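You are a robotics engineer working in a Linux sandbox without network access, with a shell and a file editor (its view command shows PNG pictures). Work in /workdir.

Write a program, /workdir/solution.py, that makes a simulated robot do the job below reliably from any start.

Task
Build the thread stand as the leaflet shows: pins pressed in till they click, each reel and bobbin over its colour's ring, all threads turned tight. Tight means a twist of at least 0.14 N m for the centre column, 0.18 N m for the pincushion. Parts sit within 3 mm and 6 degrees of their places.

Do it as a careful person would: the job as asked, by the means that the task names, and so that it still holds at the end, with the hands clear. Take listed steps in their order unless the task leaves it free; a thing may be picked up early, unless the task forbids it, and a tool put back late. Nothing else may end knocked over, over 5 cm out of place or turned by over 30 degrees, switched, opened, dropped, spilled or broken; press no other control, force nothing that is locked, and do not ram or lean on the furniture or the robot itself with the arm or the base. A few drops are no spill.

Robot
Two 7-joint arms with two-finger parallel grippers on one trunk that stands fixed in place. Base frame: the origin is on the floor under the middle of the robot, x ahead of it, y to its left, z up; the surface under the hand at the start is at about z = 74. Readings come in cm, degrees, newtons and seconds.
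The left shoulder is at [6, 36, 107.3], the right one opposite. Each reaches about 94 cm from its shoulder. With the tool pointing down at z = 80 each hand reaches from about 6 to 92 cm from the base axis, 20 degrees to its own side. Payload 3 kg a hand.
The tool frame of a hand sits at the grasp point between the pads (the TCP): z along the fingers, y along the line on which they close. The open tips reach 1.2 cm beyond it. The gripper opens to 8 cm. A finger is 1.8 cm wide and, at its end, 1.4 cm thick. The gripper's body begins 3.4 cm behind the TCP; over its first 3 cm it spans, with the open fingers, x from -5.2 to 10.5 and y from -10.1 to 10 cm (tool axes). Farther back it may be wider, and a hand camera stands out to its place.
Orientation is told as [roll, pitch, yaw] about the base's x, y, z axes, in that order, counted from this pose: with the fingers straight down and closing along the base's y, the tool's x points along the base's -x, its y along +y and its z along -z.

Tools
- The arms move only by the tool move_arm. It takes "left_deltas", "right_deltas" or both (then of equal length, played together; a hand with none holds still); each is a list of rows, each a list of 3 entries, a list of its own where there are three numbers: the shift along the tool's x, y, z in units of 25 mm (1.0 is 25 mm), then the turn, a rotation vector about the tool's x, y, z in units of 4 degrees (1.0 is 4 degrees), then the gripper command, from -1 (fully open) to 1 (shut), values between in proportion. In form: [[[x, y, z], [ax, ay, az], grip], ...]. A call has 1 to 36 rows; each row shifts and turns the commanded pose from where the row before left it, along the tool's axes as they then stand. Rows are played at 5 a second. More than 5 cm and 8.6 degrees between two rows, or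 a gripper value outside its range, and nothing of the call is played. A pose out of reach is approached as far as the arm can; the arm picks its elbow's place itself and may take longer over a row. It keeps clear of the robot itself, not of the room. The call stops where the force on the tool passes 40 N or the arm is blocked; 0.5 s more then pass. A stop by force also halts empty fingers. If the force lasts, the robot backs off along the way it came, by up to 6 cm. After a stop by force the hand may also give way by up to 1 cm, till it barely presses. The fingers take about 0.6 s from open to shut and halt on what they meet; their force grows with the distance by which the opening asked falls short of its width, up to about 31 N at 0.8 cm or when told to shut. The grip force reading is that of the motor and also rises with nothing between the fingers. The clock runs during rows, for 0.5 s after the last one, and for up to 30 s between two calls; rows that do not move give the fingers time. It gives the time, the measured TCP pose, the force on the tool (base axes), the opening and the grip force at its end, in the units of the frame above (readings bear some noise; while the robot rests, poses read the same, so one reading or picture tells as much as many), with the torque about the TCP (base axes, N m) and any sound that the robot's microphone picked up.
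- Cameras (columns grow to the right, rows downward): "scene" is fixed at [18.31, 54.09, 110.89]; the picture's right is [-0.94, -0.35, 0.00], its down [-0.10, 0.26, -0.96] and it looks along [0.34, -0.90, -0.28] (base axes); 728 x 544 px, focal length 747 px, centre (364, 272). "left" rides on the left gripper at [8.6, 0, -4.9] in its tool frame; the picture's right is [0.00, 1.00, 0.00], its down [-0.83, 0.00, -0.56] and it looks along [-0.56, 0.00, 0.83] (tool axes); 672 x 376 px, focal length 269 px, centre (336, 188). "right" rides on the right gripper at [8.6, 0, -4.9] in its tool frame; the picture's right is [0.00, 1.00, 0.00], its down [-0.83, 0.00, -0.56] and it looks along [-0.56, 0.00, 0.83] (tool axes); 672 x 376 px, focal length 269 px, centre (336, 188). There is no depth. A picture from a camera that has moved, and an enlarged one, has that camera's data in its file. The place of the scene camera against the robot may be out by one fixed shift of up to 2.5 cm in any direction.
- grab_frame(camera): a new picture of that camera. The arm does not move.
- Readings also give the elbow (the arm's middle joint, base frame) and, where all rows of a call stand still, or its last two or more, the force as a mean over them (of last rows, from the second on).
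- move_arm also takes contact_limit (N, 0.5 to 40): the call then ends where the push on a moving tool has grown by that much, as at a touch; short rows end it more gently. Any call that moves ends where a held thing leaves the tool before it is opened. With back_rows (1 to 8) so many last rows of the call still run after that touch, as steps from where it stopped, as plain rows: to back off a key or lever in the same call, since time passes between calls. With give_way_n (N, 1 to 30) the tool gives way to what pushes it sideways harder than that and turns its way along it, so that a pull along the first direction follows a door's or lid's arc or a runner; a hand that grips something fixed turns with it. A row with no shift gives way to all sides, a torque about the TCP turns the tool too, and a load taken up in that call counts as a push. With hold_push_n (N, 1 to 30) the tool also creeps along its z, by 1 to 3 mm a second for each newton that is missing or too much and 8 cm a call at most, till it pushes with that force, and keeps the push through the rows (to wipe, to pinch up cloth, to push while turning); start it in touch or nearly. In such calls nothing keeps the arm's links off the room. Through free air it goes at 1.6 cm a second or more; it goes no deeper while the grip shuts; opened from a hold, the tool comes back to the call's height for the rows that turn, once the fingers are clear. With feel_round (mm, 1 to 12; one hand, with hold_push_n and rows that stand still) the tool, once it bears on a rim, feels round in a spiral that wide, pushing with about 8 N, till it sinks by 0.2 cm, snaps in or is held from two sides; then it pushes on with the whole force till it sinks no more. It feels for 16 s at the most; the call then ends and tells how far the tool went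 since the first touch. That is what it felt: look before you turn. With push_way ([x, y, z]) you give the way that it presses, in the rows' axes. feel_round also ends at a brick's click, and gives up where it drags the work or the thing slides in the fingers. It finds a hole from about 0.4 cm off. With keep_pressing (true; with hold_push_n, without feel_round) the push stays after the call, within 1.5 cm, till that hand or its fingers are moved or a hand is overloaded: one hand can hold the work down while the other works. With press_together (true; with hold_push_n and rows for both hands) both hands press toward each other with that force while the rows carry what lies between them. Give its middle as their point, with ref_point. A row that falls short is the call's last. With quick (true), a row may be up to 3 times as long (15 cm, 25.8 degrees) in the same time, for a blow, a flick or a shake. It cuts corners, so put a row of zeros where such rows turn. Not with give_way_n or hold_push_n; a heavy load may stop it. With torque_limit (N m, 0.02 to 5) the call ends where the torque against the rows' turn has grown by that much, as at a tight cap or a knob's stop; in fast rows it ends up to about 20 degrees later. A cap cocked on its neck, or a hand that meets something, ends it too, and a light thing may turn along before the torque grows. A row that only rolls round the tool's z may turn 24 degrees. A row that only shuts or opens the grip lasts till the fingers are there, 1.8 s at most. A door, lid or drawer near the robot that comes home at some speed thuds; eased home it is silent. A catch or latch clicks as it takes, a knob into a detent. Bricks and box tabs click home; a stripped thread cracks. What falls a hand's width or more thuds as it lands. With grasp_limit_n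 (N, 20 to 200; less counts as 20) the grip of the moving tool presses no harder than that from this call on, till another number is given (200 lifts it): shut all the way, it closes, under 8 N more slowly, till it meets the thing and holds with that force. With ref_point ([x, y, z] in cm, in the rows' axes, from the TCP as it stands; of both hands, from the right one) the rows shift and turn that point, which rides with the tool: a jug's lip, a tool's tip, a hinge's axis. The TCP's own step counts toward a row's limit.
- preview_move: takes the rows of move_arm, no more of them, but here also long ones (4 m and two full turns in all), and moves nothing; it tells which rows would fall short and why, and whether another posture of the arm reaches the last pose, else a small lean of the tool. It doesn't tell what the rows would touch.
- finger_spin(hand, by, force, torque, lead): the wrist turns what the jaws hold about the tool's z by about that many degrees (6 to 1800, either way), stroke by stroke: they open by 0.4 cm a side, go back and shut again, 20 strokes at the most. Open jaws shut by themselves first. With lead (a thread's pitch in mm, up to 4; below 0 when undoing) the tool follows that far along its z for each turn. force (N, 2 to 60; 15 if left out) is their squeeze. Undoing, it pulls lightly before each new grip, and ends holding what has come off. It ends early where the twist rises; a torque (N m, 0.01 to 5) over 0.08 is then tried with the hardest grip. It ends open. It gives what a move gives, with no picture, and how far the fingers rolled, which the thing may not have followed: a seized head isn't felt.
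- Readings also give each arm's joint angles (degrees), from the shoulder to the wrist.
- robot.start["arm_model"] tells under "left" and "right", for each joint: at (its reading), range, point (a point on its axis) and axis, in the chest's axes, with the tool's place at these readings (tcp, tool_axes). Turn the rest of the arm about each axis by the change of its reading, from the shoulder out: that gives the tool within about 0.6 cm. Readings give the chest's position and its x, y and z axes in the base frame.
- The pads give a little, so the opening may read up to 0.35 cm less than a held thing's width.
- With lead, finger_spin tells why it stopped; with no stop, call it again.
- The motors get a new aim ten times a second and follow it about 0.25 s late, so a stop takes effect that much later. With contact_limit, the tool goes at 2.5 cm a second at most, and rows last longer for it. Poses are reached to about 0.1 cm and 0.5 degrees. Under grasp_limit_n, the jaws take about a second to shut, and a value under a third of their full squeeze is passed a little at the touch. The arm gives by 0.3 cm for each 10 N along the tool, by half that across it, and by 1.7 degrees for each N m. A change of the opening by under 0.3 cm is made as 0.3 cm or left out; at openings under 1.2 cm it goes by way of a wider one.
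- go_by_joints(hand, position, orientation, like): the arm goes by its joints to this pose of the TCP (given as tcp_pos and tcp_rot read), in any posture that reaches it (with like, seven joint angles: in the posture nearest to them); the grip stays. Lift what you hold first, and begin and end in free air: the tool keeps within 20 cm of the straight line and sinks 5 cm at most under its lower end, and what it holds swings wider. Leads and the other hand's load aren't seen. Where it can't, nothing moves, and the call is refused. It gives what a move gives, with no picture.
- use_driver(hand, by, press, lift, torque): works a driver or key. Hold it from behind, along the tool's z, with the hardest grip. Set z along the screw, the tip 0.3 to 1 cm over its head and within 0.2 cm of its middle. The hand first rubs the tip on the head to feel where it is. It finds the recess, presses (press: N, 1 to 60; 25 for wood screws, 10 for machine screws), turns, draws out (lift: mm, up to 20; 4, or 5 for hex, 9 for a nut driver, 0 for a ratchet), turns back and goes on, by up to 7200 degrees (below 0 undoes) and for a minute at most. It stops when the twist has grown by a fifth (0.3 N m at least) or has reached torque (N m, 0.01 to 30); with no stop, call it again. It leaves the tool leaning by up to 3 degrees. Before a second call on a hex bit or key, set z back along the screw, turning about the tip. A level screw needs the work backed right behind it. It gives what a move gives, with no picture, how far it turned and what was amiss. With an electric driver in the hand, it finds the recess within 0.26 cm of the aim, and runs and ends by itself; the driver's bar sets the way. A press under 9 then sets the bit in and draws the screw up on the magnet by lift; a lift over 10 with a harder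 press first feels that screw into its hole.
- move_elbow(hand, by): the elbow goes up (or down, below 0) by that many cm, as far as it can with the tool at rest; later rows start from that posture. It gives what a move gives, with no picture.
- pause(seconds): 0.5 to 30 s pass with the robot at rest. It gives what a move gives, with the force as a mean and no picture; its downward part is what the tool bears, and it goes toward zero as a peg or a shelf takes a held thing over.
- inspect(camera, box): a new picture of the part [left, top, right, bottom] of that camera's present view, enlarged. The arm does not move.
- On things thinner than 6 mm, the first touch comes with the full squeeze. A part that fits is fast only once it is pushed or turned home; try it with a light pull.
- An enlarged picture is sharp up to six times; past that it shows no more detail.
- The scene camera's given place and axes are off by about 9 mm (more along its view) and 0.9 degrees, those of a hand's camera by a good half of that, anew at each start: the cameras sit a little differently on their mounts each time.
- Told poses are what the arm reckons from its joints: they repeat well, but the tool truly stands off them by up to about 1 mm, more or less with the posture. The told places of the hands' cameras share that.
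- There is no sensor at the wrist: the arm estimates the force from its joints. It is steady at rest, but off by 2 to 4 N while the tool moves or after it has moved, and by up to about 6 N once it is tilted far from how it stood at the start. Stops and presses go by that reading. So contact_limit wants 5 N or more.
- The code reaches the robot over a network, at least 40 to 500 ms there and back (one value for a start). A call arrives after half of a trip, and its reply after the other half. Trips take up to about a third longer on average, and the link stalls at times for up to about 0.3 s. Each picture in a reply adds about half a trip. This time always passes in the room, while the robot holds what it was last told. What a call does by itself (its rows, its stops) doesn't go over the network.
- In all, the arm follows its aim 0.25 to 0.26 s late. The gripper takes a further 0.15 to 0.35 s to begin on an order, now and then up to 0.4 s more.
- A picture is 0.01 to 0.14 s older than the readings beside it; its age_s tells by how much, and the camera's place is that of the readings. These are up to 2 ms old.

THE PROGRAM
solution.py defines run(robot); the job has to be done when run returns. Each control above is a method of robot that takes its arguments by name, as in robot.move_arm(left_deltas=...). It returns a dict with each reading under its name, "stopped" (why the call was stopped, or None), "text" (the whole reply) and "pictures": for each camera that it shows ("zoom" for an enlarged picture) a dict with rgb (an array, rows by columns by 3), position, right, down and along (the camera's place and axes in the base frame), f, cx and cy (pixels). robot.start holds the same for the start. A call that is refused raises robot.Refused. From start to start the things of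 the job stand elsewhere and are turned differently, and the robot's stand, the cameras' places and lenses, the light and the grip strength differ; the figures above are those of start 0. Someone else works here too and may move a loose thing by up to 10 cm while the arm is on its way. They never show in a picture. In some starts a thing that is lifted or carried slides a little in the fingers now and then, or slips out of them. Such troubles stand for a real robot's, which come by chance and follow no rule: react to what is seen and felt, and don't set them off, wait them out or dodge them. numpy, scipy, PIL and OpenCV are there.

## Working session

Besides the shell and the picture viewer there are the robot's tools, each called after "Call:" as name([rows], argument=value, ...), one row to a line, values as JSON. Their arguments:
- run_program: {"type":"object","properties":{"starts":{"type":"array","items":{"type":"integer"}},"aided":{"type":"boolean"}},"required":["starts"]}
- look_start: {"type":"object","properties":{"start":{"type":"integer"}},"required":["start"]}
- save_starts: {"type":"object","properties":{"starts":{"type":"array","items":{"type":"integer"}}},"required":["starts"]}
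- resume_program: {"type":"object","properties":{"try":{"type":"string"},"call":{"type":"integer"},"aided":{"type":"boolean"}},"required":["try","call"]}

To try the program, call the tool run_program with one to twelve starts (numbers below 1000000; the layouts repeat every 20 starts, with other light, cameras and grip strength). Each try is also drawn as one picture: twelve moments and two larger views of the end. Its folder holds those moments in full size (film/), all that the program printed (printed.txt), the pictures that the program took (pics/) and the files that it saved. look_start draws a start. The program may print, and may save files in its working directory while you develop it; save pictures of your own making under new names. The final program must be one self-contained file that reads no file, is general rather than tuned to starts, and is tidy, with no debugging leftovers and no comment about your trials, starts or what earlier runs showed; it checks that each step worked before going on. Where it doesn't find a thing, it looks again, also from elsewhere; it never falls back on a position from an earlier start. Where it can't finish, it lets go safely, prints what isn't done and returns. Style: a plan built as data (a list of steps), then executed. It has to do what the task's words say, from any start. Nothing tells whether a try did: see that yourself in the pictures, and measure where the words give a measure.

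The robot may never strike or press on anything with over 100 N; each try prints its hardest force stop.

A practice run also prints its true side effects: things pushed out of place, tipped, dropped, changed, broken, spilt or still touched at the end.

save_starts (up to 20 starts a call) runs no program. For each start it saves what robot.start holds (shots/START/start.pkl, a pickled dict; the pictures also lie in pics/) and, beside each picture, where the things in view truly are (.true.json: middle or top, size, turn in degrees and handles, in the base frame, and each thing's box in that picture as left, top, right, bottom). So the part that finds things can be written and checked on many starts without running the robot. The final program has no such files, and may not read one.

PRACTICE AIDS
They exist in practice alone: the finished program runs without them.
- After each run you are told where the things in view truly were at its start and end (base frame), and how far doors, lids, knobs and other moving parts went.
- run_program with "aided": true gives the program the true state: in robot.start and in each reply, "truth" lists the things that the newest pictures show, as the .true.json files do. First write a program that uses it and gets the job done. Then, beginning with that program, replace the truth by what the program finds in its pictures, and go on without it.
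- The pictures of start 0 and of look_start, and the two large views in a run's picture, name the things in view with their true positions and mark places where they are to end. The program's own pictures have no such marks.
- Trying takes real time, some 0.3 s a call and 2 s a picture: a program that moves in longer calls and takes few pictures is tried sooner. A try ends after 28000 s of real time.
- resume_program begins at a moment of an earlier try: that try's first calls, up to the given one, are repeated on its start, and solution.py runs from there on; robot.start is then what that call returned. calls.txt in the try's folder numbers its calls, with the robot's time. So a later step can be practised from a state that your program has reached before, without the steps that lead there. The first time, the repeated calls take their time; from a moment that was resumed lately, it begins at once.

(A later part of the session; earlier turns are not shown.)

```bash
cd /workdir && ls && wc -l src/*.py && cat build.sh && cat src/10_shapes.py
```

```text
build.sh
dev
montage.py
old
pics
runs
shots
solution.py
src
start0
  364 src/10_shapes.py
  293 src/20_vision.py
  273 src/30_arm.py
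  233 src/40_bench.py
  166 src/50_planner.py
  497 src/60_job.py
 1826 total
#!/bin/bash
# ./build.sh [dev|final]
cd /workdir
python - <<'PY'
import glob, ast
s = "\n\n\n".join(open(f).read().strip("\n") for f in sorted(glob.glob("src/[0-9]*.py"))) + "\n"
ast.parse(s); open("dev/sol.py", "w").write(s)
PY
[ "$1" = dev ] && cat dev/sol.py dev/tail.py > solution.py
[ "$1" = final ] && cp dev/sol.py solution.py
exit 0
"""Builds the thread stand: column, pins, reels, bobbins, thimble, dish and pincushion.

Lengths are in cm and angles in degrees. Every part is found by fitting its known shape to the
pictures of a hand camera, which is first calibrated on the rings of the stand's base. Grips and
paths are planned against what was found. PLAN, near the end, lists the leaflet's steps.
"""
from collections import namedtuple
from dataclasses import dataclass, replace
from itertools import chain, product

import cv2
import numpy as np
from scipy.ndimage import map_coordinates
from scipy.optimize import least_squares
from scipy.spatial import Delaunay, cKDTree
from scipy.spatial.transform import Rotation

TABLE = 74.0
UP = np.array([0.0, 0.0, 1.0])
LEVEL = np.array([1.0, 1.0, 0.0])


class Trouble(Exception):
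    """Something did not work out as planned; it may be worth another try."""


class Slipped(Trouble):
    """A part is no longer between the fingers; it is given as it was last held."""

    def __init__(self, part):
        super().__init__(f"the {part.name} slipped out of the fingers")
        self.part = part


# ---------------------------------------------------------------- geometry

def length(vector):
    return np.linalg.norm(vector, axis=-1)


def unit(vector):
    return vector / (length(vector)[..., None] + 1e-12)


def dot(first, second):
    return (first * second).sum(-1)


def spin(rotation_vector):
    return Rotation.from_rotvec(np.radians(rotation_vector)).as_matrix()


def spin_of(rotation):
    return np.degrees(Rotation.from_matrix(np.array(rotation)).as_rotvec())


def turn(axis, degrees):
    """The rotation (or a stack of them) about the x, y or z axis."""
    return spin(np.asarray(degrees, float)[..., None] * np.eye(3)["xyz".index(axis)])


def angle_between(first, second):
    return np.degrees(np.arccos(np.clip(dot(unit(first), unit(second)), -1, 1)))


def angle_about(axis, first, second):
    return np.degrees(np.arctan2(dot(axis, np.cross(first, second)), dot(first, second)))


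def bearing(vector):
    return np.degrees(np.arctan2(vector[..., 1], vector[..., 0]))


def wrapped(degrees, middle=0):
    return (degrees - middle + 180) % 360 - 180 + middle


def ramp(value, low, high):
    return np.clip((value - low) / (high - low), 0, 1)


def spread(low, high, spacing):
    return np.linspace(low, high, int(np.ceil((high - low) / spacing)) + 1)


def lattice(*axes):
    return np.stack(np.meshgrid(*axes, indexing="ij"), -1).reshape(-1, len(axes))


def circle(radius, height, count):
    angles = (np.arange(count) + 0.5) * 2 * np.pi / count
    return np.stack([radius * np.cos(angles), radius * np.sin(angles), np.full(count, float(height))], 1)


def box_skin(box, spacing):
    """Points on the sides and the top of a box, given as its ranges in x, y and z."""
    points = lattice(*(spread(low, high, spacing) for low, high in box))
    low, high = np.array(box).T
    return points[np.isclose(points, high).any(1) | np.isclose(points[:, :2], low[:2]).any(1)]


class Pose:
    """A place with an orientation, or a whole array of them."""

    def __init__(self, origin=(0, 0, 0), frame=np.eye(3)):
        origin, frame = np.asarray(origin, float), np.asarray(frame, float)
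        count = np.broadcast_shapes(origin.shape[:-1], frame.shape[:-2])
        self.origin, self.frame = np.broadcast_to(origin, count + (3,)), np.broadcast_to(frame, count + (3, 3))
        self.axis, self.height = self.frame[..., 2], self.origin[..., 2]

    def __len__(self):
        return len(self.origin)

    def __getitem__(self, index):
        return Pose(self.origin[index], self.frame[index])

    def __matmul__(self, other):
        return Pose(self.at(other.origin), self.frame @ other.frame)

    def at(self, local):
        return self.origin + np.einsum("...ij,...j->...i", self.frame, local)

    def inverse(self):
        back = self.frame.swapaxes(-1, -2)
        return Pose(-np.einsum("...ij,...j->...i", back, self.origin), back)

    def shifted(self, by):
        return Pose(self.origin + by, self.frame)

    def raised(self, by):
        return self.shifted(np.asarray(by)[..., None] * UP)

    def turned(self, rotation, about):
        return Pose(about, rotation) @ self.shifted(-about)


def standing(pose):
    return pose.axis[..., 2] > 0.95


def joined(poses):
    poses = list(poses)
    return Pose(np.concatenate([pose.origin.reshape(-1, 3) for pose in poses]),
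                np.concatenate([pose.frame.reshape(-1, 3, 3) for pose in poses]))


# ---------------------------------------------------------------- shapes

# What a camera sees of a shape: points on its edges, and spots on faces of a known colour.
Marks = namedtuple("Marks", "points tangents weights spots colours")


class Solid:
    """A shape that is known by points on its surface, about that spacing apart."""

    def __init__(self, skin, spacing):
        self.skin, self.spacing = skin, spacing
        self.middle = (skin.min(0) + skin.max(0)) / 2
        self.size = length(skin - self.middle).max()


class Turned(Solid):
    """A solid of revolution about z, standing on z = 0.

    The outline runs up the outside as (radius, height, whether the face that follows has the colour).
    """

    def __init__(self, colour, outline, reversible=False):
        self.colour, self.reversible = colour, reversible
        self.corners, self.painted = np.array(outline, float)[:, :2], np.array(outline)[:, 2] > 0
        self.radius, self.height = self.corners.max(0)
        self.hub_height = self.corners[self.corners[:, 0] < 1, 1].max()
        sides = np.roll(self.corners, -1, 0) - self.corners
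        self.normals = unit(sides[:, ::-1] * [1, -1])
        section = np.zeros((int(self.height * 50) + 4, int(self.radius * 50) + 4), np.uint8)
        cv2.fillPoly(section, [np.round(self.corners * 50 + [0, 1]).astype(np.int32)], 1)
        self.section, self.known = cv2.erode(section, np.ones((3, 3), np.uint8)), {}
        skin = np.vstack([circle(r, z, 4 * int(r * 3) + 4) for start, side in zip(self.corners, sides)
                          for r, z in start + np.outer(spread(0, length(side), 0.5), unit(side))])
        super().__init__(skin[np.unique(np.round(skin / 0.25), axis=0, return_index=True)[1]], 0.55)
        self.middle = self.height / 2 * UP

    def hides(self, points, eye):
        """Whether the solid itself stands between its points and the eye."""
        rays = points[:, None] + unit(eye - points)[:, None] * np.arange(0.08, 2 * self.size, 0.06)[:, None]
        rows = np.clip(np.round(rays[..., 2] * 50 + 1), 0, len(self.section) - 1)
        columns = np.clip(np.round(length(rays[..., :2]) * 50), 0, self.section.shape[1] - 1)
        return self.section[rows.astype(int), columns.astype(int)].any(1)

    def facing(self, face, points, eye):
        return dot(self.normals[face, 0] * unit(points * LEVEL) + self.normals[face, 1] * UP, unit(eye - points))

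    def edges(self, eye, spacing):
        """Rims and side lines as seen from an eye in the x-z plane, each as points, tangents and weights."""
        for face, (start, end) in enumerate(zip(self.corners, np.roll(self.corners, -1, 0))):
            if start[0] > 0:
                rim = circle(*start, int(2 * np.pi * start[0] / spacing) + 6)
                before, after = self.facing(face - 1, rim, eye) > 0, self.facing(face, rim, eye) > 0
                crease = 0.4 * (self.normals[face - 1] @ self.normals[face] < 0.75)
                inner = 1.0 if self.painted[face - 1] != self.painted[face] else crease
                yield rim, unit(np.cross(UP, rim)), np.where(before != after, 1.0, (before & after) * inner)
            outward, upward = self.normals[face]
            grazing = (start[0] * outward - upward * (eye[2] - start[1])) / (outward * eye[0] + 1e-9)
            count = int(length(end - start) / spacing + 0.5)
            if abs(grazing) < 1 and start[0] + end[0] > 0 and count:
                stations = start + np.outer((np.arange(count) + 0.5) / count, end - start)
                for sign in (1, -1):
                    plane = np.array([[grazing, sign * np.sqrt(1 - grazing ** 2), 0], UP])
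                    yield stations @ plane, np.tile(unit((end - start) @ plane), (count, 1)), np.ones(count)

    def spots(self, eye):
        """A dozen points, spread evenly over what the eye sees of the coloured faces."""
        places, areas = [np.zeros((0, 3))], [np.zeros(0)]
        for face in np.flatnonzero(self.painted):
            start, end = self.corners[face], self.corners[(face + 1) % len(self.corners)]
            count = int(length(end - start) / 0.6) + 1
            for station in start + np.outer((np.arange(count) + 0.5) / count, end - start):
                places.append(circle(*station, 23))
                cosine = self.facing(face, places[-1], eye)
                areas.append(station[0] * length(end - start) / count * cosine * (cosine > 0.3))
        places = np.vstack(places)
        total = np.cumsum(np.concatenate(areas) * ~self.hides(places, eye))
        return places[np.searchsorted(total, (np.arange(12) + 0.5) / 12 * total[-1])] if total.any() else places[:0]

    def marks_from(self, eye, spacing):
        points, tangents, weights = map(np.concatenate, zip(*self.edges(eye, spacing)))
        keep = np.flatnonzero(weights)
        keep, spots = keep[~self.hides(points[keep], eye)], self.spots(eye)
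        return Marks(points[keep], tangents[keep], weights[keep], spots, np.full(len(spots), self.colour, object))

    def marks(self, pose, eye, spacing):
        """The marks that the eye sees at this pose, in the pose's own axes."""
        eye = pose.inverse().at(eye)
        back = turn("z", -bearing(eye))
        marks = self.marks_from(back @ eye, spacing)
        return marks._replace(points=marks.points @ back, tangents=marks.tangents @ back, spots=marks.spots @ back)

    def grouped_marks(self, poses, eye):
        """For many poses: (indices, frames, marks) for each group that is seen from about the same side."""
        eyes = poses.inverse().at(eye) - self.middle
        frames = poses.frame @ turn("z", bearing(eyes))
        codes = (np.minimum(angle_between(eyes, UP), 179) // 7.5
                 + 100 * np.round(2 * np.log2(np.maximum(length(eyes), 2 * self.size)))).astype(int)
        for code in np.unique(codes):
            if code not in self.known:
                offset = turn("y", (code % 100 + 0.5) * 7.5) @ UP * 2 ** (code // 100 / 2)
                self.known[code] = self.marks_from(self.middle + offset, max(0.2, 0.18 * np.sqrt(self.radius * self.size)))
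            members = np.flatnonzero(codes == code)
            yield members, frames[members], self.known[code]


class Board(Solid):
    """A shape that is found by the flat pattern on its face."""

    def __init__(self, strokes, spots, skin, spacing):
        super().__init__(skin, spacing)
        points = np.vstack([stroke[1:-1] for stroke in strokes])
        tangents = np.vstack([unit(stroke[2:] - stroke[:-2]) for stroke in strokes])
        places, colours = zip(*spots)
        self.pattern = Marks(points, tangents, np.ones(len(points)), np.array(places, float), np.array(colours, object))

    def marks(self, pose, eye, spacing):
        return self.pattern

    def grouped_marks(self, poses, eye):
        yield np.arange(len(poses)), poses.frame, self.pattern


def line(start, end, spacing):
    return np.linspace(start, end, int(length(np.subtract(end, start)) / spacing) + 3)


def loop(centre, radius, count):
    return (np.array(centre) + circle(radius, 0, count))[np.arange(-1, count + 1) % count]


def reel_shape(colour):
    return Turned(colour, [(0.43, 0, 0), (0.87, 0, 1), (1.36, 0, 0), (1.6, 0, 0), (1.6, 0.3, 0), (1.54, 0.3, 1),
                           (1.54, 3.9, 0), (1.6, 3.9, 0), (1.6, 4.2, 0), (1.36, 4.2, 1), (0.87, 4.2, 0), (0.43, 4.2, 0)],
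                  reversible=True)


def bobbin_shape(colour):
    return Turned(colour, [(0.41, 0, 0), (0.57, 0, 1), (0.9, 0, 0), (1.05, 0, 0), (1.05, 0.08, 0), (0.98, 0.08, 1),
                           (0.98, 1.1, 0), (1.05, 1.1, 0), (1.05, 1.18, 0), (0.9, 1.18, 1), (0.57, 1.18, 0), (0.41, 1.18, 0)],
                  reversible=True)


COLUMN = Turned("wood", [(0, 1, 0), (0.45, 1, 0), (0.45, 0, 1), (1.6, 0, 1), (1.6, 0.8, 1), (1.2, 1.5, 1), (1.2, 7, 1),
                         (1.6, 7.7, 1), (1.6, 8.5, 1), (0.4, 8.5, 0), (0.4, 10.05, 0), (0.3, 10.2, 0), (0, 10.2, 0)])
PIN = Turned("grey", [(0, 0, 0), (0.2, 0, 0), (0.25, 0.06, 0), (0.25, 1, 0), (0.8, 1, 0), (0.8, 1.3, 1),
                      (0.25, 1.3, 1), (0.25, 7.2, 0), (0.08, 7.6, 0), (0, 7.6, 0)])
THIMBLE = Turned("brass", [(0, 2, 0), (0.6, 1.8, 0), (0.76, 0, 1), (0.9, 0, 1), (0.9, 0.2, 1), (0.73, 1.85, 1),
                           (0.5, 2.2, 1), (0, 2.2, 0)])
DISH = Turned("walnut", [(0.46, 0, 1), (4.4, 0, 1), (4.8, 0.45, 1), (4.8, 1.8, 1), (4.4, 1.8, 1), (4.4, 0.8, 1),
                         (4.0, 0.5, 1), (0.46, 0.5, 0)])
CUSHION = Turned("pink", [(0, 1, 0), (0.45, 1, 0), (0.45, 0, 0), (1.4, 0, 0), (1.4, 1.6, 0), (2.1, 2, 0), (2.1, 3.1, 0),
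                          (1.9, 3.1, 1), (2.05, 3.7, 1), (1.8, 4.4, 1), (1.15, 4.9, 1), (0, 5, 0)])
STUD = Turned(None, [(0, 0, 0), (0.4, 0, 0), (0.4, 1.25, 0), (0.3, 1.4, 0), (0, 1.4, 0)])
PEG = Turned("wood", [(0, 0, 1), (0.58, 0, 1), (0.58, 1.1, 1), (0.4, 1.5, 1), (0, 1.5, 0)])

# Places on the base and on the pin rack, in their own frames, whose origins lie on the table.
DECK = 2.2
RINGS = {"green": (6.2, -3.6), "blue": (6.2, 3.6), "yellow": (-6.2, 3.6), "red": (-6.2, -3.6)}
CENTRE, PEG_PLACE = (0, 0), (0, -4.7)
RACK_TOP = 1.6
RACK_HOLES = [(0, y) for y in (-7.5, -2.5, 2.5, 7.5)]
PIN_FOOT = 1.0


def base_shape():
    strokes = [loop((*place, DECK), radius, count) for place in RINGS.values() for radius, count in ((2.15, 41), (1.19, 23))]
    spots = [(spot + (*place, 0), colour) for colour, place in RINGS.items() for spot in circle(1.7, DECK, 4)]
    skin = box_skin(((-9.5, 9.5), (-6.6, 6.6), (0, DECK)), 0.8)
    return Board(strokes, spots, skin[length(np.maximum(np.abs(skin[:, :2]) - [7.3, 4.4], 0)) < 2.5], 0.8)


def rack_shape():
    strokes = [loop((*hole, RACK_TOP + 0.3), 0.8, 11) for hole in RACK_HOLES]
    strokes += [line((x, -9.4, RACK_TOP), (x, 9.4, RACK_TOP), 0.8) for x in (-1.5, 1.5)]
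    strokes += [line((-1.4, y, RACK_TOP), (1.4, y, RACK_TOP), 0.4) for y in (-9.5, 9.5)]
    spots = [((x, y, RACK_TOP), "wood") for x in (-0.9, 0.9) for y in (-9, -5, 0, 5, 9)]
    return Board(strokes, spots, box_skin(((-1.5, 1.5), (-9.5, 9.5), (0, RACK_TOP)), 0.8), 0.8)


def leaflet_shape():
    """The leaning leaflet; its origin is under the middle of its lower edge, and x points behind it."""
    def at(across, up):
        return np.array([up * np.sin(np.radians(30)), across, up * np.cos(np.radians(30))])

    strokes = [line(at(-20.5, up), at(20.5, up), 1.2) for up in (0.8, 1.6, 10.3, 19)]
    strokes += [line(at(across, 1.6), at(across, 20), 0.8) for across in (-21, -20, 0, 20, 21)]
    strokes += [line(at(across, 2.5), at(across, 8.2), 0.5) for across in (-14.8, -5)]
    spots = [(at(across, up), "grey") for across in (-18, -2, 2, 18) for up in (2.5, 7)]
    spots += [(at(across, 5.3), "walnut") for across in (-14, -13, -7, -6)]
    return Board(strokes, spots, np.array([at(*place) for place in lattice(spread(-21, 21, 1), spread(0, 30.5, 1))]), 1)


BASE, RACK, LEAFLET = base_shape(), rack_shape(), leaflet_shape()

# The next job on the bench begins beyond the rack's left end: flat things first, then tall ones.
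NEXT_JOB = Solid(np.vstack([box_skin(((-18, 6), (17.5, 28), (0, 2.6)), 1.5), box_skin(((-18, 8), (28, 45), (0, 16)), 1.5),
                            box_skin(((24, 40), (18, 45), (0, 27)), 1.5)]), 1.5)


@dataclass(frozen=True, eq=False)
class Thing:
    """A shape at a pose; the pose is None while the thing's whereabouts are unknown."""
    name: str
    shape: Solid
    pose: Pose = None

    @property
    def centre(self):
        return self.pose.at(self.shape.middle)

    @property
    def skin(self):
        return self.pose.at(self.shape.skin)

    def posed(self, pose):
        return replace(self, pose=pose)
```

```bash
cd /workdir && cat src/50_planner.py
```

```text
# ---------------------------------------------------------------- choosing grips

# Where the TCP goes on a part's axis when it stands, where it may go when it lies, how far beside
# the axis, the opening that clears the part, and the range of widths that tell it is held.
Grip = namedtuple("Grip", "top sides offsets opening widths")

# Where a part is to go: its pose there, how far above that it meets its pin or hole,
# the gaps that it may drop, and the most that the hand may slant against it.
Goal = namedtuple("Goal", "pose lead gaps steepest", defaults=[180])
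Transfer = namedtuple("Transfer", "cost arm part goal pick")

SLANTS = [0] + [sign * size for size in (12, 22, 32, 45, 55, 65, 78, 90, 105, 120, 135) for sign in (1, -1)]
AZIMUTHS = Pose(frame=turn("z", np.arange(0, 360, 10)))
HOVER = 4.0


def roll_of(tools):
    return np.abs(angle_between(tools.frame[..., 1], UP) - 90)


def too_slanted(load, goal):
    return angle_between(load.pose.axis, -UP) > goal.steepest + 3


def cost_of(transfer):
    return transfer.cost if transfer else np.inf


def holds(part, grip):
    """The ways to hold the part: how awkward, the hand's slant to its axis, the tool poses, and its pose in the tool."""
    pose, lean = part.pose, angle_between(part.pose.axis, UP)
    ends = [Pose(pose.origin, turn("z", bearing(pose.axis)) @ turn("y", lean))]
    if part.shape.reversible and lean > 45:
        ends = ends[:int(lean < 135)] + [ends[0] @ Pose(part.shape.height * UP, turn("x", 180))]
    floor = part.skin[:, 2].min()
    for end in ends:
        if 20 < lean < 160:
            spots = [(0.3 * index + rise, height, rise) for index, height in enumerate(grip.sides) for rise in (0, 0.6)]
        else:
            spots = [(0, grip.top if standing(end) else part.shape.height - grip.top, 0)]
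        for (effort, height, rise), offset, slant in product(spots, grip.offsets, SLANTS):
            tools = end @ AZIMUTHS @ Pose((0, offset, height), hand_frame(0, slant))
            level = tools[np.argmin(roll_of(tools) + tools.axis[:, 2])]
            level = level.raised(max(rise, floor + 0.17 - lowest(level, finger_boxes(grip.opening))))
            load = level.inverse() @ end
            tools = end @ AZIMUTHS @ load.inverse()
            tools = tools[(roll_of(tools) < 22) & (tools.axis[:, 2] < -0.6)]
            if len(tools) and hand_room(level[None], grip.opening, part.skin)[0] > 0.15:
                yield effort, slant, tools, load


class Planner:
    """Chooses the arm, the slant and the turn of the hand for moving a part. It shuns poses that have failed."""

    def __init__(self, bench, arms, grips):
        self.bench, self.arms, self.grips, self.shunned = bench, arms, grips, []

    def costs(self, tools, opening, cloud, rise, target):
        """For each arm and tool pose, what speaks against coming down to it from that rise with the target in sight."""
        cloud = cloud[cloud[:, 2] > lowest(tools, finger_boxes(opening) + BODY).min(initial=np.inf) - 0.1]
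        ease = np.array([np.minimum(arm.ease(tools, cloud), arm.ease(tools.raised(rise), cloud)) for arm in self.arms])
        room = np.where((ease > 0).any(0), PLENTY, 0)
        for height in spread(0, rise, 2):
            open_ones = np.flatnonzero(room > 0.2)
            room[open_ones] = np.minimum(room[open_ones], hand_room(tools[open_ones].raised(height), opening, cloud))
        rays = target + unit(tools.raised(rise).at(CAMERA.origin) - target)[:, None] * np.arange(2.5, 12, 0.5)[:, None]
        blind = cKDTree(cloud).query(rays, distance_upper_bound=1)[0].min(1) < 0.8
        costs = 1.5 / (0.2 + np.maximum(room, 0)) + 8 / (5 + np.clip(ease, 0, 45)) + 1.2 * blind + roll_of(tools) / 12
        for pose in self.shunned:
            distance, angle = apart(tools, pose)
            costs = costs + 2 * ((distance < 2) & (angle < 25))
        return np.where((room > 0.2) & (ease > 0), costs, np.inf)

    def placings(self, load, goal, grip, cloud):
        """The ways to put the load at the goal: tool poses, their gaps, and their cost for each arm."""
        tools = goal.pose @ AZIMUTHS @ load.inverse()
        tools = tools[(roll_of(tools) < 5) & (tools.axis[:, 2] < -0.25)]
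        target = goal.pose.origin + goal.lead * UP
        costs = [self.costs(tools.raised(gap), grip.opening, cloud, goal.lead + 1.2 - gap, target) + 2 * gap for gap in goal.gaps]
        return joined(tools.raised(gap) for gap in goal.gaps), np.repeat(goal.gaps, len(tools)), np.hstack(costs)

    def placing(self, arm, goal):
        """The best tool pose and gap for putting the arm's load at the goal, or None."""
        places, gaps, costs = self.placings(arm.load.pose, goal, self.grips[arm.load.name], self.bench.cloud())
        costs = costs[self.arms.index(arm)] + np.abs(wrapped(yaw_of(arm.aim) - yaw_of(places))) / 500
        if costs.min(initial=np.inf) < np.inf and not too_slanted(arm.load, goal):
            return places[costs.argmin()], gaps[costs.argmin()]

    def picks(self, part, grip, *ignored):
        """The feasible holds on the part, each with its cost for each arm and tool pose."""
        cloud, idle = self.bench.cloud(part.name, *ignored), 6 * np.arange(len(self.arms))[:, None]
        picks = [(effort + idle + self.costs(tools, grip.opening, cloud, HOVER, part.centre), slant, tools, load)
                 for effort, slant, tools, load in holds(part, grip)]
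        return [pick for pick in picks if pick[0].min() < np.inf]

    def transfer(self, part, grip, goal, picks=None):
        """The best way to move the part to the goal in one grip, or None."""
        cloud, best = self.bench.cloud(part.name), None
        ideal = 90 if not standing(goal.pose) else 0 if standing(part.pose) else 45
        picks = self.picks(part, grip) if picks is None else picks
        picks = [(costs + abs(abs(slant) - ideal) / 20 + (slant != ideal == 0), tools, load)
                 for costs, slant, tools, load in picks if abs(slant) <= goal.steepest]
        for pick_costs, tools, load in sorted(picks, key=lambda pick: pick[0].min()):
            if pick_costs.min() + 0.8 > cost_of(best):
                break
            places, _, place_costs = self.placings(load, goal, grip, cloud)
            swings = np.abs(wrapped(yaw_of(tools)[:, None] - yaw_of(places))) / 500
            total = pick_costs[:, :, None] + place_costs[:, None, :] + swings
            if total.min(initial=np.inf) < cost_of(best):
                arm, pick, _ = np.unravel_index(total.argmin(), total.shape)
                best = Transfer(total.min(), self.arms[arm], part.posed(tools[pick] @ load), goal, tools[pick])
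        return best

    def stops(self, part):
        """Goals at which the part can be put down on its way: those where it stands, and those where it lies."""
        spots, cloud = self.bench.free_spots(part), cKDTree(self.bench.cloud(part.name)[:, :2])
        if part.shape is PIN:
            uprights = [Goal(hole, PIN_FOOT, (0.1,)) for hole in self.bench.free_holes()]
        else:
            uprights = [Goal(Pose(spot), 0, (0, 0.25)) for spot in spots]
        beds = [resting(part.shape, spot[None, :2], turn("z", heading) @ turn("y", 90), TABLE)[0]
                for spot in spots for heading in (0, 50, -50, 100) if not standing(part.pose)]
        return uprights, [Goal(bed, 0, (0.1, 0.5)) for bed in beds if cloud.query(bed.at(part.shape.skin)[:, :2])[0].min() > 1.5]

    def relay(self, part, grip, onward):
        """The transfer to the best stop on the way, or None; onward tells the cost of going on with the part standing there."""
        picks, (uprights, beds) = self.picks(part, grip), self.stops(part)
        best, best_cost, patience = None, np.inf, 6
        for stop in uprights + beds:
            first, there = self.transfer(part, grip, stop, picks), part.posed(stop.pose)
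            if cost_of(first) + 2 < best_cost:
                if standing(stop.pose):
                    cost = first.cost + onward(there)
                else:
                    again = self.picks(there, grip)
                    cost = first.cost + 3 + min(cost_of(self.transfer(there, grip, upright, again)) for upright in uprights[:3])
                best, best_cost = (first, cost) if cost < best_cost else (best, best_cost)
            patience -= best is not None
            if best_cost < 6.5 or patience < 0:
                break
        return best

    def onward(self, grip, goal):
        return lambda part: cost_of(self.transfer(part, grip, goal))

    def next_move(self, part, goal):
        """The transfer that takes the part to its goal or nearer to it, or else takes a neighbour out of its way; or None."""
        grip = self.grips[part.name]
        move = self.transfer(part, grip, goal) or self.relay(part, grip, self.onward(grip, goal))
        for neighbour in sorted(self.bench.loose(), key=lambda thing: length(thing.centre - part.centre))[1:4]:
            if not move and neighbour.name in self.grips and self.picks(part, grip, neighbour.name):
                move = self.relay(neighbour, self.grips[neighbour.name], lambda there: max(0, 18 - length(there.centre - part.centre)))
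        return move

    def viewpoint(self, arm, target, distance, yaw, tilt):
        """The free pose, nearest to the one wished for, from which the arm's camera looks at the target."""
        changes = lattice([0, 4, 8, 14, 22], np.arange(-180, 180, 20), [0, -10, 10, -20, 20, -35, -50])
        changes = changes[np.argsort(np.abs(changes) @ [1 / 4, 1 / 25, 1 / 10], kind="stable")]
        hands = Pose(frame=hand_frame(yaw + changes[:, 1], tilt + changes[:, 2]))
        cameras = hands @ CAMERA
        tools = hands.shifted(target - (distance + changes[:, :1]) * cameras.axis - cameras.origin)
        cloud = self.bench.cloud()
        for index in np.flatnonzero((arm.ease(tools, cloud) > 6) & (tools.height > TABLE + 10) & (cameras.axis[:, 2] < -0.45)):
            if hand_room(tools[index:index + 1], arm.opening, cloud, arm.load)[0] > 2:
                return tools[index]
        raise Trouble(f"the {arm.side} arm finds no place to look from")
```

```bash
cd /workdir && cat src/30_arm.py
```

```text
# ---------------------------------------------------------------- the arms

DOWN = turn("y", 180)
CAMERA = Pose((8.6, 0, -4.93), turn("y", -34.2) @ turn("z", 90))
UPPER_ARM, FOREARM, ELBOW_OFFSET, WRIST_OFFSET, HAND_LENGTH = 31.6, 38.4, 8.25, 8.8, 20.7

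# The hand in the tool's axes, as ranges of x, |y| and z. A finger's y counts from its pad.
FINGER = [((-0.9, 0.9), (0, 1.4), (-0.7, 1.2)), ((-1, 1), (0.2, 2.1), (-2, -0.7)), ((-1, 1), (0.5, 2.7), (-3.4, -2))]
BODY = [((-2.2, 2.2), (-10.3, 10.3), (-5, -3.3)), ((-2.8, 2.8), (-10.4, 10.4), (-10, -5)),
        ((-5.6, 0), (-1.8, 1.8), (-8.4, -4.2)), ((7.1, 11.4), (-1.6, 1.6), (-8.1, -4.4)), ((0, 9), (-1.2, 1.2), (-13, -6)),
        ((-6, 6), (-9.8, 9.8), (-17, -9.8)), ((-7, 7), (-7, 7), (-28, -17))]
PLENTY = 2.5
EMPTY = 0.06
THREAD_PITCH = 1.25  # mm


def finger_boxes(opening):
    return [(x, np.add(y, opening / 2), z) for x, y, z in FINGER]


def fingers_at(tool, opening):
    skin = np.vstack([lattice(*(spread(low + 0.15, high - 0.15, 0.4) for low, high in box)) for box in finger_boxes(opening)])
    return Thing("fingers", Solid(np.vstack([skin, skin * [1, -1, 1]]), 0.45), tool)


def hand_frame(yaw, tilt):
    """Fingers down, turned by yaw; a tilt above zero swings the camera up over the fingers."""
    return turn("z", yaw) @ DOWN @ turn("y", tilt)


def upright(tools):
    return tools.axis[..., 2] < -0.9995


def yaw_of(tool):
    return bearing(tool.frame[..., 1]) - 90


def lowest(tools, boxes):
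    corners = np.vstack([lattice(*box) for box in boxes])
    return tools.height + (tools.frame[..., 2, :] @ np.vstack([corners, corners * [1, -1, 1]]).T).min(-1)


def hand_room(tools, opening, cloud, load=None):
    """How far the hand and its load stay from the table and from the cloud's points, at each tool pose."""
    room = np.minimum(lowest(tools, BODY) - TABLE, PLENTY)
    room[lowest(tools, finger_boxes(opening)) < TABLE + 0.1] = 0
    boxes = np.float32(finger_boxes(opening) + BODY)
    for index in range(len(tools)):
        local = np.float32((cloud - tools.origin[index]) @ tools.frame[index])
        near = local[(np.abs(local - np.float32([2.5, 0, -10])) < np.float32([13, 13.5, 22])).all(1)]
        x, y, z = near[:, 0], np.abs(near[:, 1]), near[:, 2]
        for (x0, x1), (y0, y1), (z0, z1) in boxes:
            gaps = np.maximum(np.maximum(np.maximum(x0 - x, x - x1), np.maximum(y0 - y, y - y1)), np.maximum(z0 - z, z - z1))
            room[index] = gaps.min(initial=room[index])
        if load:
            inside = (local - load.pose.origin) @ load.pose.frame - load.shape.middle
            gaps = np.maximum(length(inside[:, :2]) - load.shape.radius, np.abs(inside[:, 2]) - load.shape.height / 2)
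            room[index] = min(gaps.min(initial=room[index]), tools[index].at(load.skin)[:, 2].min() - TABLE)
    return room


def way(start, end, stride, swing=0):
    """Poses from start to end, a stride apart at most; the tool swings about the vertical on the way."""
    swing = wrapped(yaw_of(end) - yaw_of(start), swing)
    shift, rest = end.origin - start.origin, spin_of(start.frame.T @ turn("z", -swing) @ end.frame)
    count = int(max(length(shift), (abs(swing) + length(rest)) / 2.6) / stride) + 1
    shares = np.arange(1, count + 1)[:, None] / count
    return Pose(start.origin + shares * shift, turn("z", shares[:, 0] * swing) @ start.frame @ spin(shares * rest))


def apart(first, second):
    """The distance and the angle between two poses."""
    return length(first.origin - second.origin), length(spin_of(first.frame.swapaxes(-1, -2) @ second.frame))


class Arm:
    """One arm with its gripper and camera. Its aim is the pose that was last commanded."""

    def __init__(self, robot, side):
        self.robot, self.side = robot, side
        model = robot.start["arm_model"][side]
        self.shoulder = np.add(robot.start["chest position"], model["point"][0])
        self.limits = np.array([(-150, 150), (-90, 90), (-90, 90), (37, 167), (-125, 125), (14, 165),
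                                np.add(model["range"][6], (12, -12))])
        self.home = Pose((38, 1.4 * self.shoulder[1], 108), DOWN)
        lens = robot.start["pictures"][side]
        self.focal, self.view = lens["f"], 2 * np.array([lens["cx"], lens["cy"]])
        self.mount, self.balance = np.zeros(6), np.ones(3)
        self.opening, self.load = 8.0, None
        self.read(robot.start)
        self.aim, self.lens = self.pose, self.pose.inverse().at(lens["position"])

    def read(self, reply):
        frame = Rotation.from_euler("xyz", reply[f"{self.side}_tcp_rot"], degrees=True).as_matrix() @ DOWN
        self.pose, self.width = Pose(reply[f"{self.side}_tcp_pos"], frame), reply[f"{self.side}_grip_width"]
        self.elbow_swing = abs(reply[f"{self.side}_joint angles"][2])

    def call(self, control, **arguments):
        try:
            reply = getattr(self.robot, control)(**arguments)
        except self.robot.Refused as refusal:
            self.aim = self.pose
            raise Trouble(f"the {self.side} arm refuses: {refusal}") from refusal
        self.read(reply)
        distance, angle = apart(self.pose, self.aim)
        if reply["stopped"] or control not in ("move_arm", "pause") or "hold_push_n" in arguments or distance > 0.25 or angle > 1.2:
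            self.aim = self.pose
        if self.load and (self.width < EMPTY or "left the tool" in (reply["stopped"] or "")):
            raise Slipped(self.unload())
        return reply

    def posture(self, tools):
        """The joint angles that reach each pose with the elbow up, and points along the forearm."""
        flange, approach = tools.at((0, 0, -HAND_LENGTH)) - self.shoulder, tools.axis
        upper, lower = np.hypot(UPPER_ARM, ELBOW_OFFSET), np.hypot(FOREARM, ELBOW_OFFSET)
        upper_skew, lower_skew = np.arctan2(ELBOW_OFFSET, UPPER_ARM), np.arctan2(ELBOW_OFFSET, FOREARM)
        forearm = outward = unit(flange * LEVEL)
        for _ in range(10):
            guide = np.where(upright(tools)[..., None], outward, forearm)
            sideways = unit(guide - dot(guide, approach)[..., None] * approach)
            wrist = flange - WRIST_OFFSET * sideways
            bend = np.arccos(np.clip((dot(wrist, wrist) - upper ** 2 - lower ** 2) / (2 * upper * lower), -1, 1))
            lean = (np.radians(angle_between(wrist, UP)) - upper_skew
                    - np.arctan2(lower * np.sin(bend), upper + lower * np.cos(bend)))
            elbow = bend + upper_skew + lower_skew
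            forearm = unit(wrist * LEVEL) * np.sin(lean + elbow)[..., None] + UP * np.cos(lean + elbow)[..., None]
        hinge = np.cross(sideways, approach)
        joints = [bearing(wrist), np.degrees(lean), 0 * lean, np.degrees(elbow),
                  angle_about(forearm, np.cross(UP, unit(wrist * LEVEL)), hinge), angle_about(hinge, forearm, approach),
                  wrapped(angle_about(approach, hinge, tools.frame[..., 1]), self.limits[6].mean())]
        return np.stack(joints, -1), np.stack([self.shoulder + wrist - back * forearm for back in (0, 8, 16)], -2)

    def ease(self, tools, cloud):
        """By how many degrees the joints keep inside their limits; below zero if the forearm meets something."""
        joints, forearm = self.posture(tools)
        joints[..., 5] += 30 * upright(tools)  # An upright hand passes the straight wrist without a flip.
        margin = np.minimum(joints - self.limits[:, 0], self.limits[:, 1] - joints).min(-1)
        gaps = np.minimum(cKDTree(cloud).query(forearm, distance_upper_bound=10)[0], forearm[..., 2] - TABLE)
        return np.where(gaps.min(-1) > 8.5, margin, -90)

    def play(self, poses, openings=None, **options):
        """Commands the poses, a row each; gives the last reply."""
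        grips = 1 - np.broadcast_to(self.opening if openings is None else openings, len(poses)) / 4
        for first in range(0, len(poses), 36):
            rows = []
            for index in range(first, min(first + 36, len(poses))):
                step, self.aim = self.aim.inverse() @ poses[index], poses[index]
                rows.append([(step.origin / 2.5).tolist(), (spin_of(step.frame) / 4).tolist(), float(grips[index])])
            self.opening = 4 * (1 - rows[-1][2])
            reply = self.call("move_arm", **{f"{self.side}_deltas": rows}, **options)
            if reply["stopped"] or apart(self.pose, poses[index])[0] > 1.5:
                break
        return reply

    def held(self):
        """The load at its pose in the room."""
        return self.load.posed(self.pose @ self.load.pose)

    def unload(self):
        part, self.load = self.held(), None
        return part

    def rest(self, rows, **options):
        return self.play(joined([self.aim] * rows), **options)

    def grip(self, opening):
        self.opening = opening
        self.rest(3)

    def glide(self, goal, stride=0.6, **options):
        """A short straight move that ends at rest."""
        return self.play(joined([way(self.aim, goal, stride), goal, goal]), **options)

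    def rise(self, height):
        if self.aim.height < height:
            self.glide(self.aim.raised(height - self.aim.height), 2)

    def dip(self, goal):
        """Comes to the goal from a little above and beside it, so that the joints' friction always acts alike."""
        above = goal.shifted(0.5 * UP + 0.15 * unit(np.cross(UP, goal.origin - self.shoulder)))
        self.play(joined([way(self.aim, above, 0.6), above, goal, goal, goal]))

    def settle(self, goal, tolerance, point=(0, 0, 0)):
        """Takes out the miss between a point of the tool and its place at the goal."""
        for _ in range(3):
            miss = goal.at(point) - self.pose.at(point)
            if length(miss * [1, 1, 0.4]) < tolerance:
                break
            self.dip(self.aim.shifted(0.75 * miss))

    def sweep(self, start, end, stride):
        """A way on which the wrist goes round the shoulder, so that the joints stay between their values at its ends."""
        ends = joined([start, end])
        joints, wrists = self.posture(ends)[0], ends.at((0, 0, -HAND_LENGTH)) - self.shoulder
        poses = joined([start, way(start, end, stride / 8, np.diff(joints[:, 0] - joints[:, 6])[0])])
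        radii, bearings = (np.linspace(*values, len(poses)) for values in (length(wrists * LEVEL), bearing(wrists)))
        wrists = self.shoulder + radii[:, None] * turn("z", bearings)[..., 0]
        poses = poses.shifted((wrists - poses.at((0, 0, -HAND_LENGTH))) * LEVEL)
        distances, angles = apart(poses[:-1], poses[1:])
        progress = np.cumsum(np.maximum(distances, angles / 2.6))
        marks = spread(0, progress[-1], stride)[1:-1]
        return joined([poses[1 + np.searchsorted(progress, marks)], end])

    def crossings(self, start, end, stride):
        """A sweep from start to end, and then one for which the hand is first set upright."""
        yield self.sweep(start, end, stride)
        first, second = (Pose(pose.origin - HAND_LENGTH * pose.axis * LEVEL, hand_frame(yaw_of(pose), 0)) for pose in (start, end))
        yield joined(self.sweep(*leg, stride) for leg in ((start, first), (first, second), (second, end)))

    def route(self, goal, cloud, opening):
        """The lowest clear way up, across and down to the goal, as these three legs."""
        slack = min(0, self.ease(self.aim, cloud)) - 6
        for height in min(self.aim.height, goal.height) + np.arange(0, 32, 1.2):
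            start, end = (pose.raised(max(0, height - pose.height)) for pose in (self.aim, goal))
            for across in self.crossings(start, end, 1.5):
                poses = joined([start, across])
                if (self.ease(poses, cloud).min() > slack and np.abs(np.diff(self.posture(poses)[0], axis=0)).max() < 40
                        and all(hand_room(poses, width, cloud, self.load).min() > 0.9 for width in {opening, self.opening})):
                    return way(self.aim, start, 1.2), across[(len(across) - 1) % 2::2], way(end, goal, 1.2)
        raise Trouble(f"the {self.side} arm finds no clear way")

    def travel(self, goal, cloud, opening=None):
        """Goes to the goal; the fingers change to the new opening once they are clear."""
        opening = self.opening if opening is None else opening
        for _ in range(2):
            up, across, down = self.route(goal, cloud, opening)
            poses = joined([up, up[-1], across, across[-1], down, goal, goal, goal])
            reply = self.play(poses, np.where(np.arange(len(poses)) <= len(up), self.opening, opening))
            if reply["stopped"]:
                self.glide(self.aim.raised(2))
                raise Trouble(f"the {self.side} arm was stopped: {reply['stopped']}")
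            if self.elbow_swing > 40:
                self.call("move_elbow", hand=self.side, by=30)
            distance, angle = apart(self.pose, goal)
            if distance < 0.5 and angle < 2.5 and self.elbow_swing < 75:
                return
            self.untangle()
        raise Trouble(f"the {self.side} arm falls short of its goal")

    def untangle(self):
        """Brings the joints back into the posture that the plans count on, high over the bench."""
        self.rise(100)
        outward = unit((self.aim.origin - self.shoulder) * LEVEL)
        goal = Pose(self.shoulder + 48 * outward, hand_frame(bearing(outward), 0))
        self.call("go_by_joints", hand=self.side, position=goal.origin.tolist(),
                  orientation=[0, 0, float(bearing(outward))], like=self.posture(goal)[0].tolist())

    def screw(self, degrees, torque):
        """Turns what is between the fingers, following the thread; gives how far, and whether it met that torque."""
        rolled = 0
        for _ in range(int(np.ceil(abs(degrees) / 720))):
            reply = self.call("finger_spin", hand=self.side, by=float(np.copysign(720, degrees)), force=20, torque=torque,
                              lead=float(np.copysign(THREAD_PITCH, degrees)))
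            rolled, self.opening = rolled + abs(reply["fingers rolled"]), self.width
            if reply["stopped"]:
                return rolled, "torque" in reply["stopped"]
        return rolled, False

    def picture(self, points=None):
        """A picture of the whole view, or enlarged round these points."""
        if points is None:
            shot = self.robot.grab_frame(camera=self.side)["pictures"][self.side]
        else:
            local = (self.pose @ CAMERA).inverse().at(points)
            pixels = self.view / 2 + self.focal * local[:, :2] / np.maximum(local[:, 2:], 2)
            size = self.view * np.clip(((np.ptp(pixels, axis=0) + 40) / self.view).max(), 0.25, 1)
            corner = np.clip((pixels.min(0) + pixels.max(0) - size) / 2, 0, self.view - size)
            box = [int(value) for value in (*corner, *(corner + size))]
            shot = self.robot.inspect(camera=self.side, box=box)["pictures"]["zoom"]
        return Picture(dict(shot, position=self.pose.at(self.lens)), self.mount, self.balance, fingers_at(self.pose, self.width))
```

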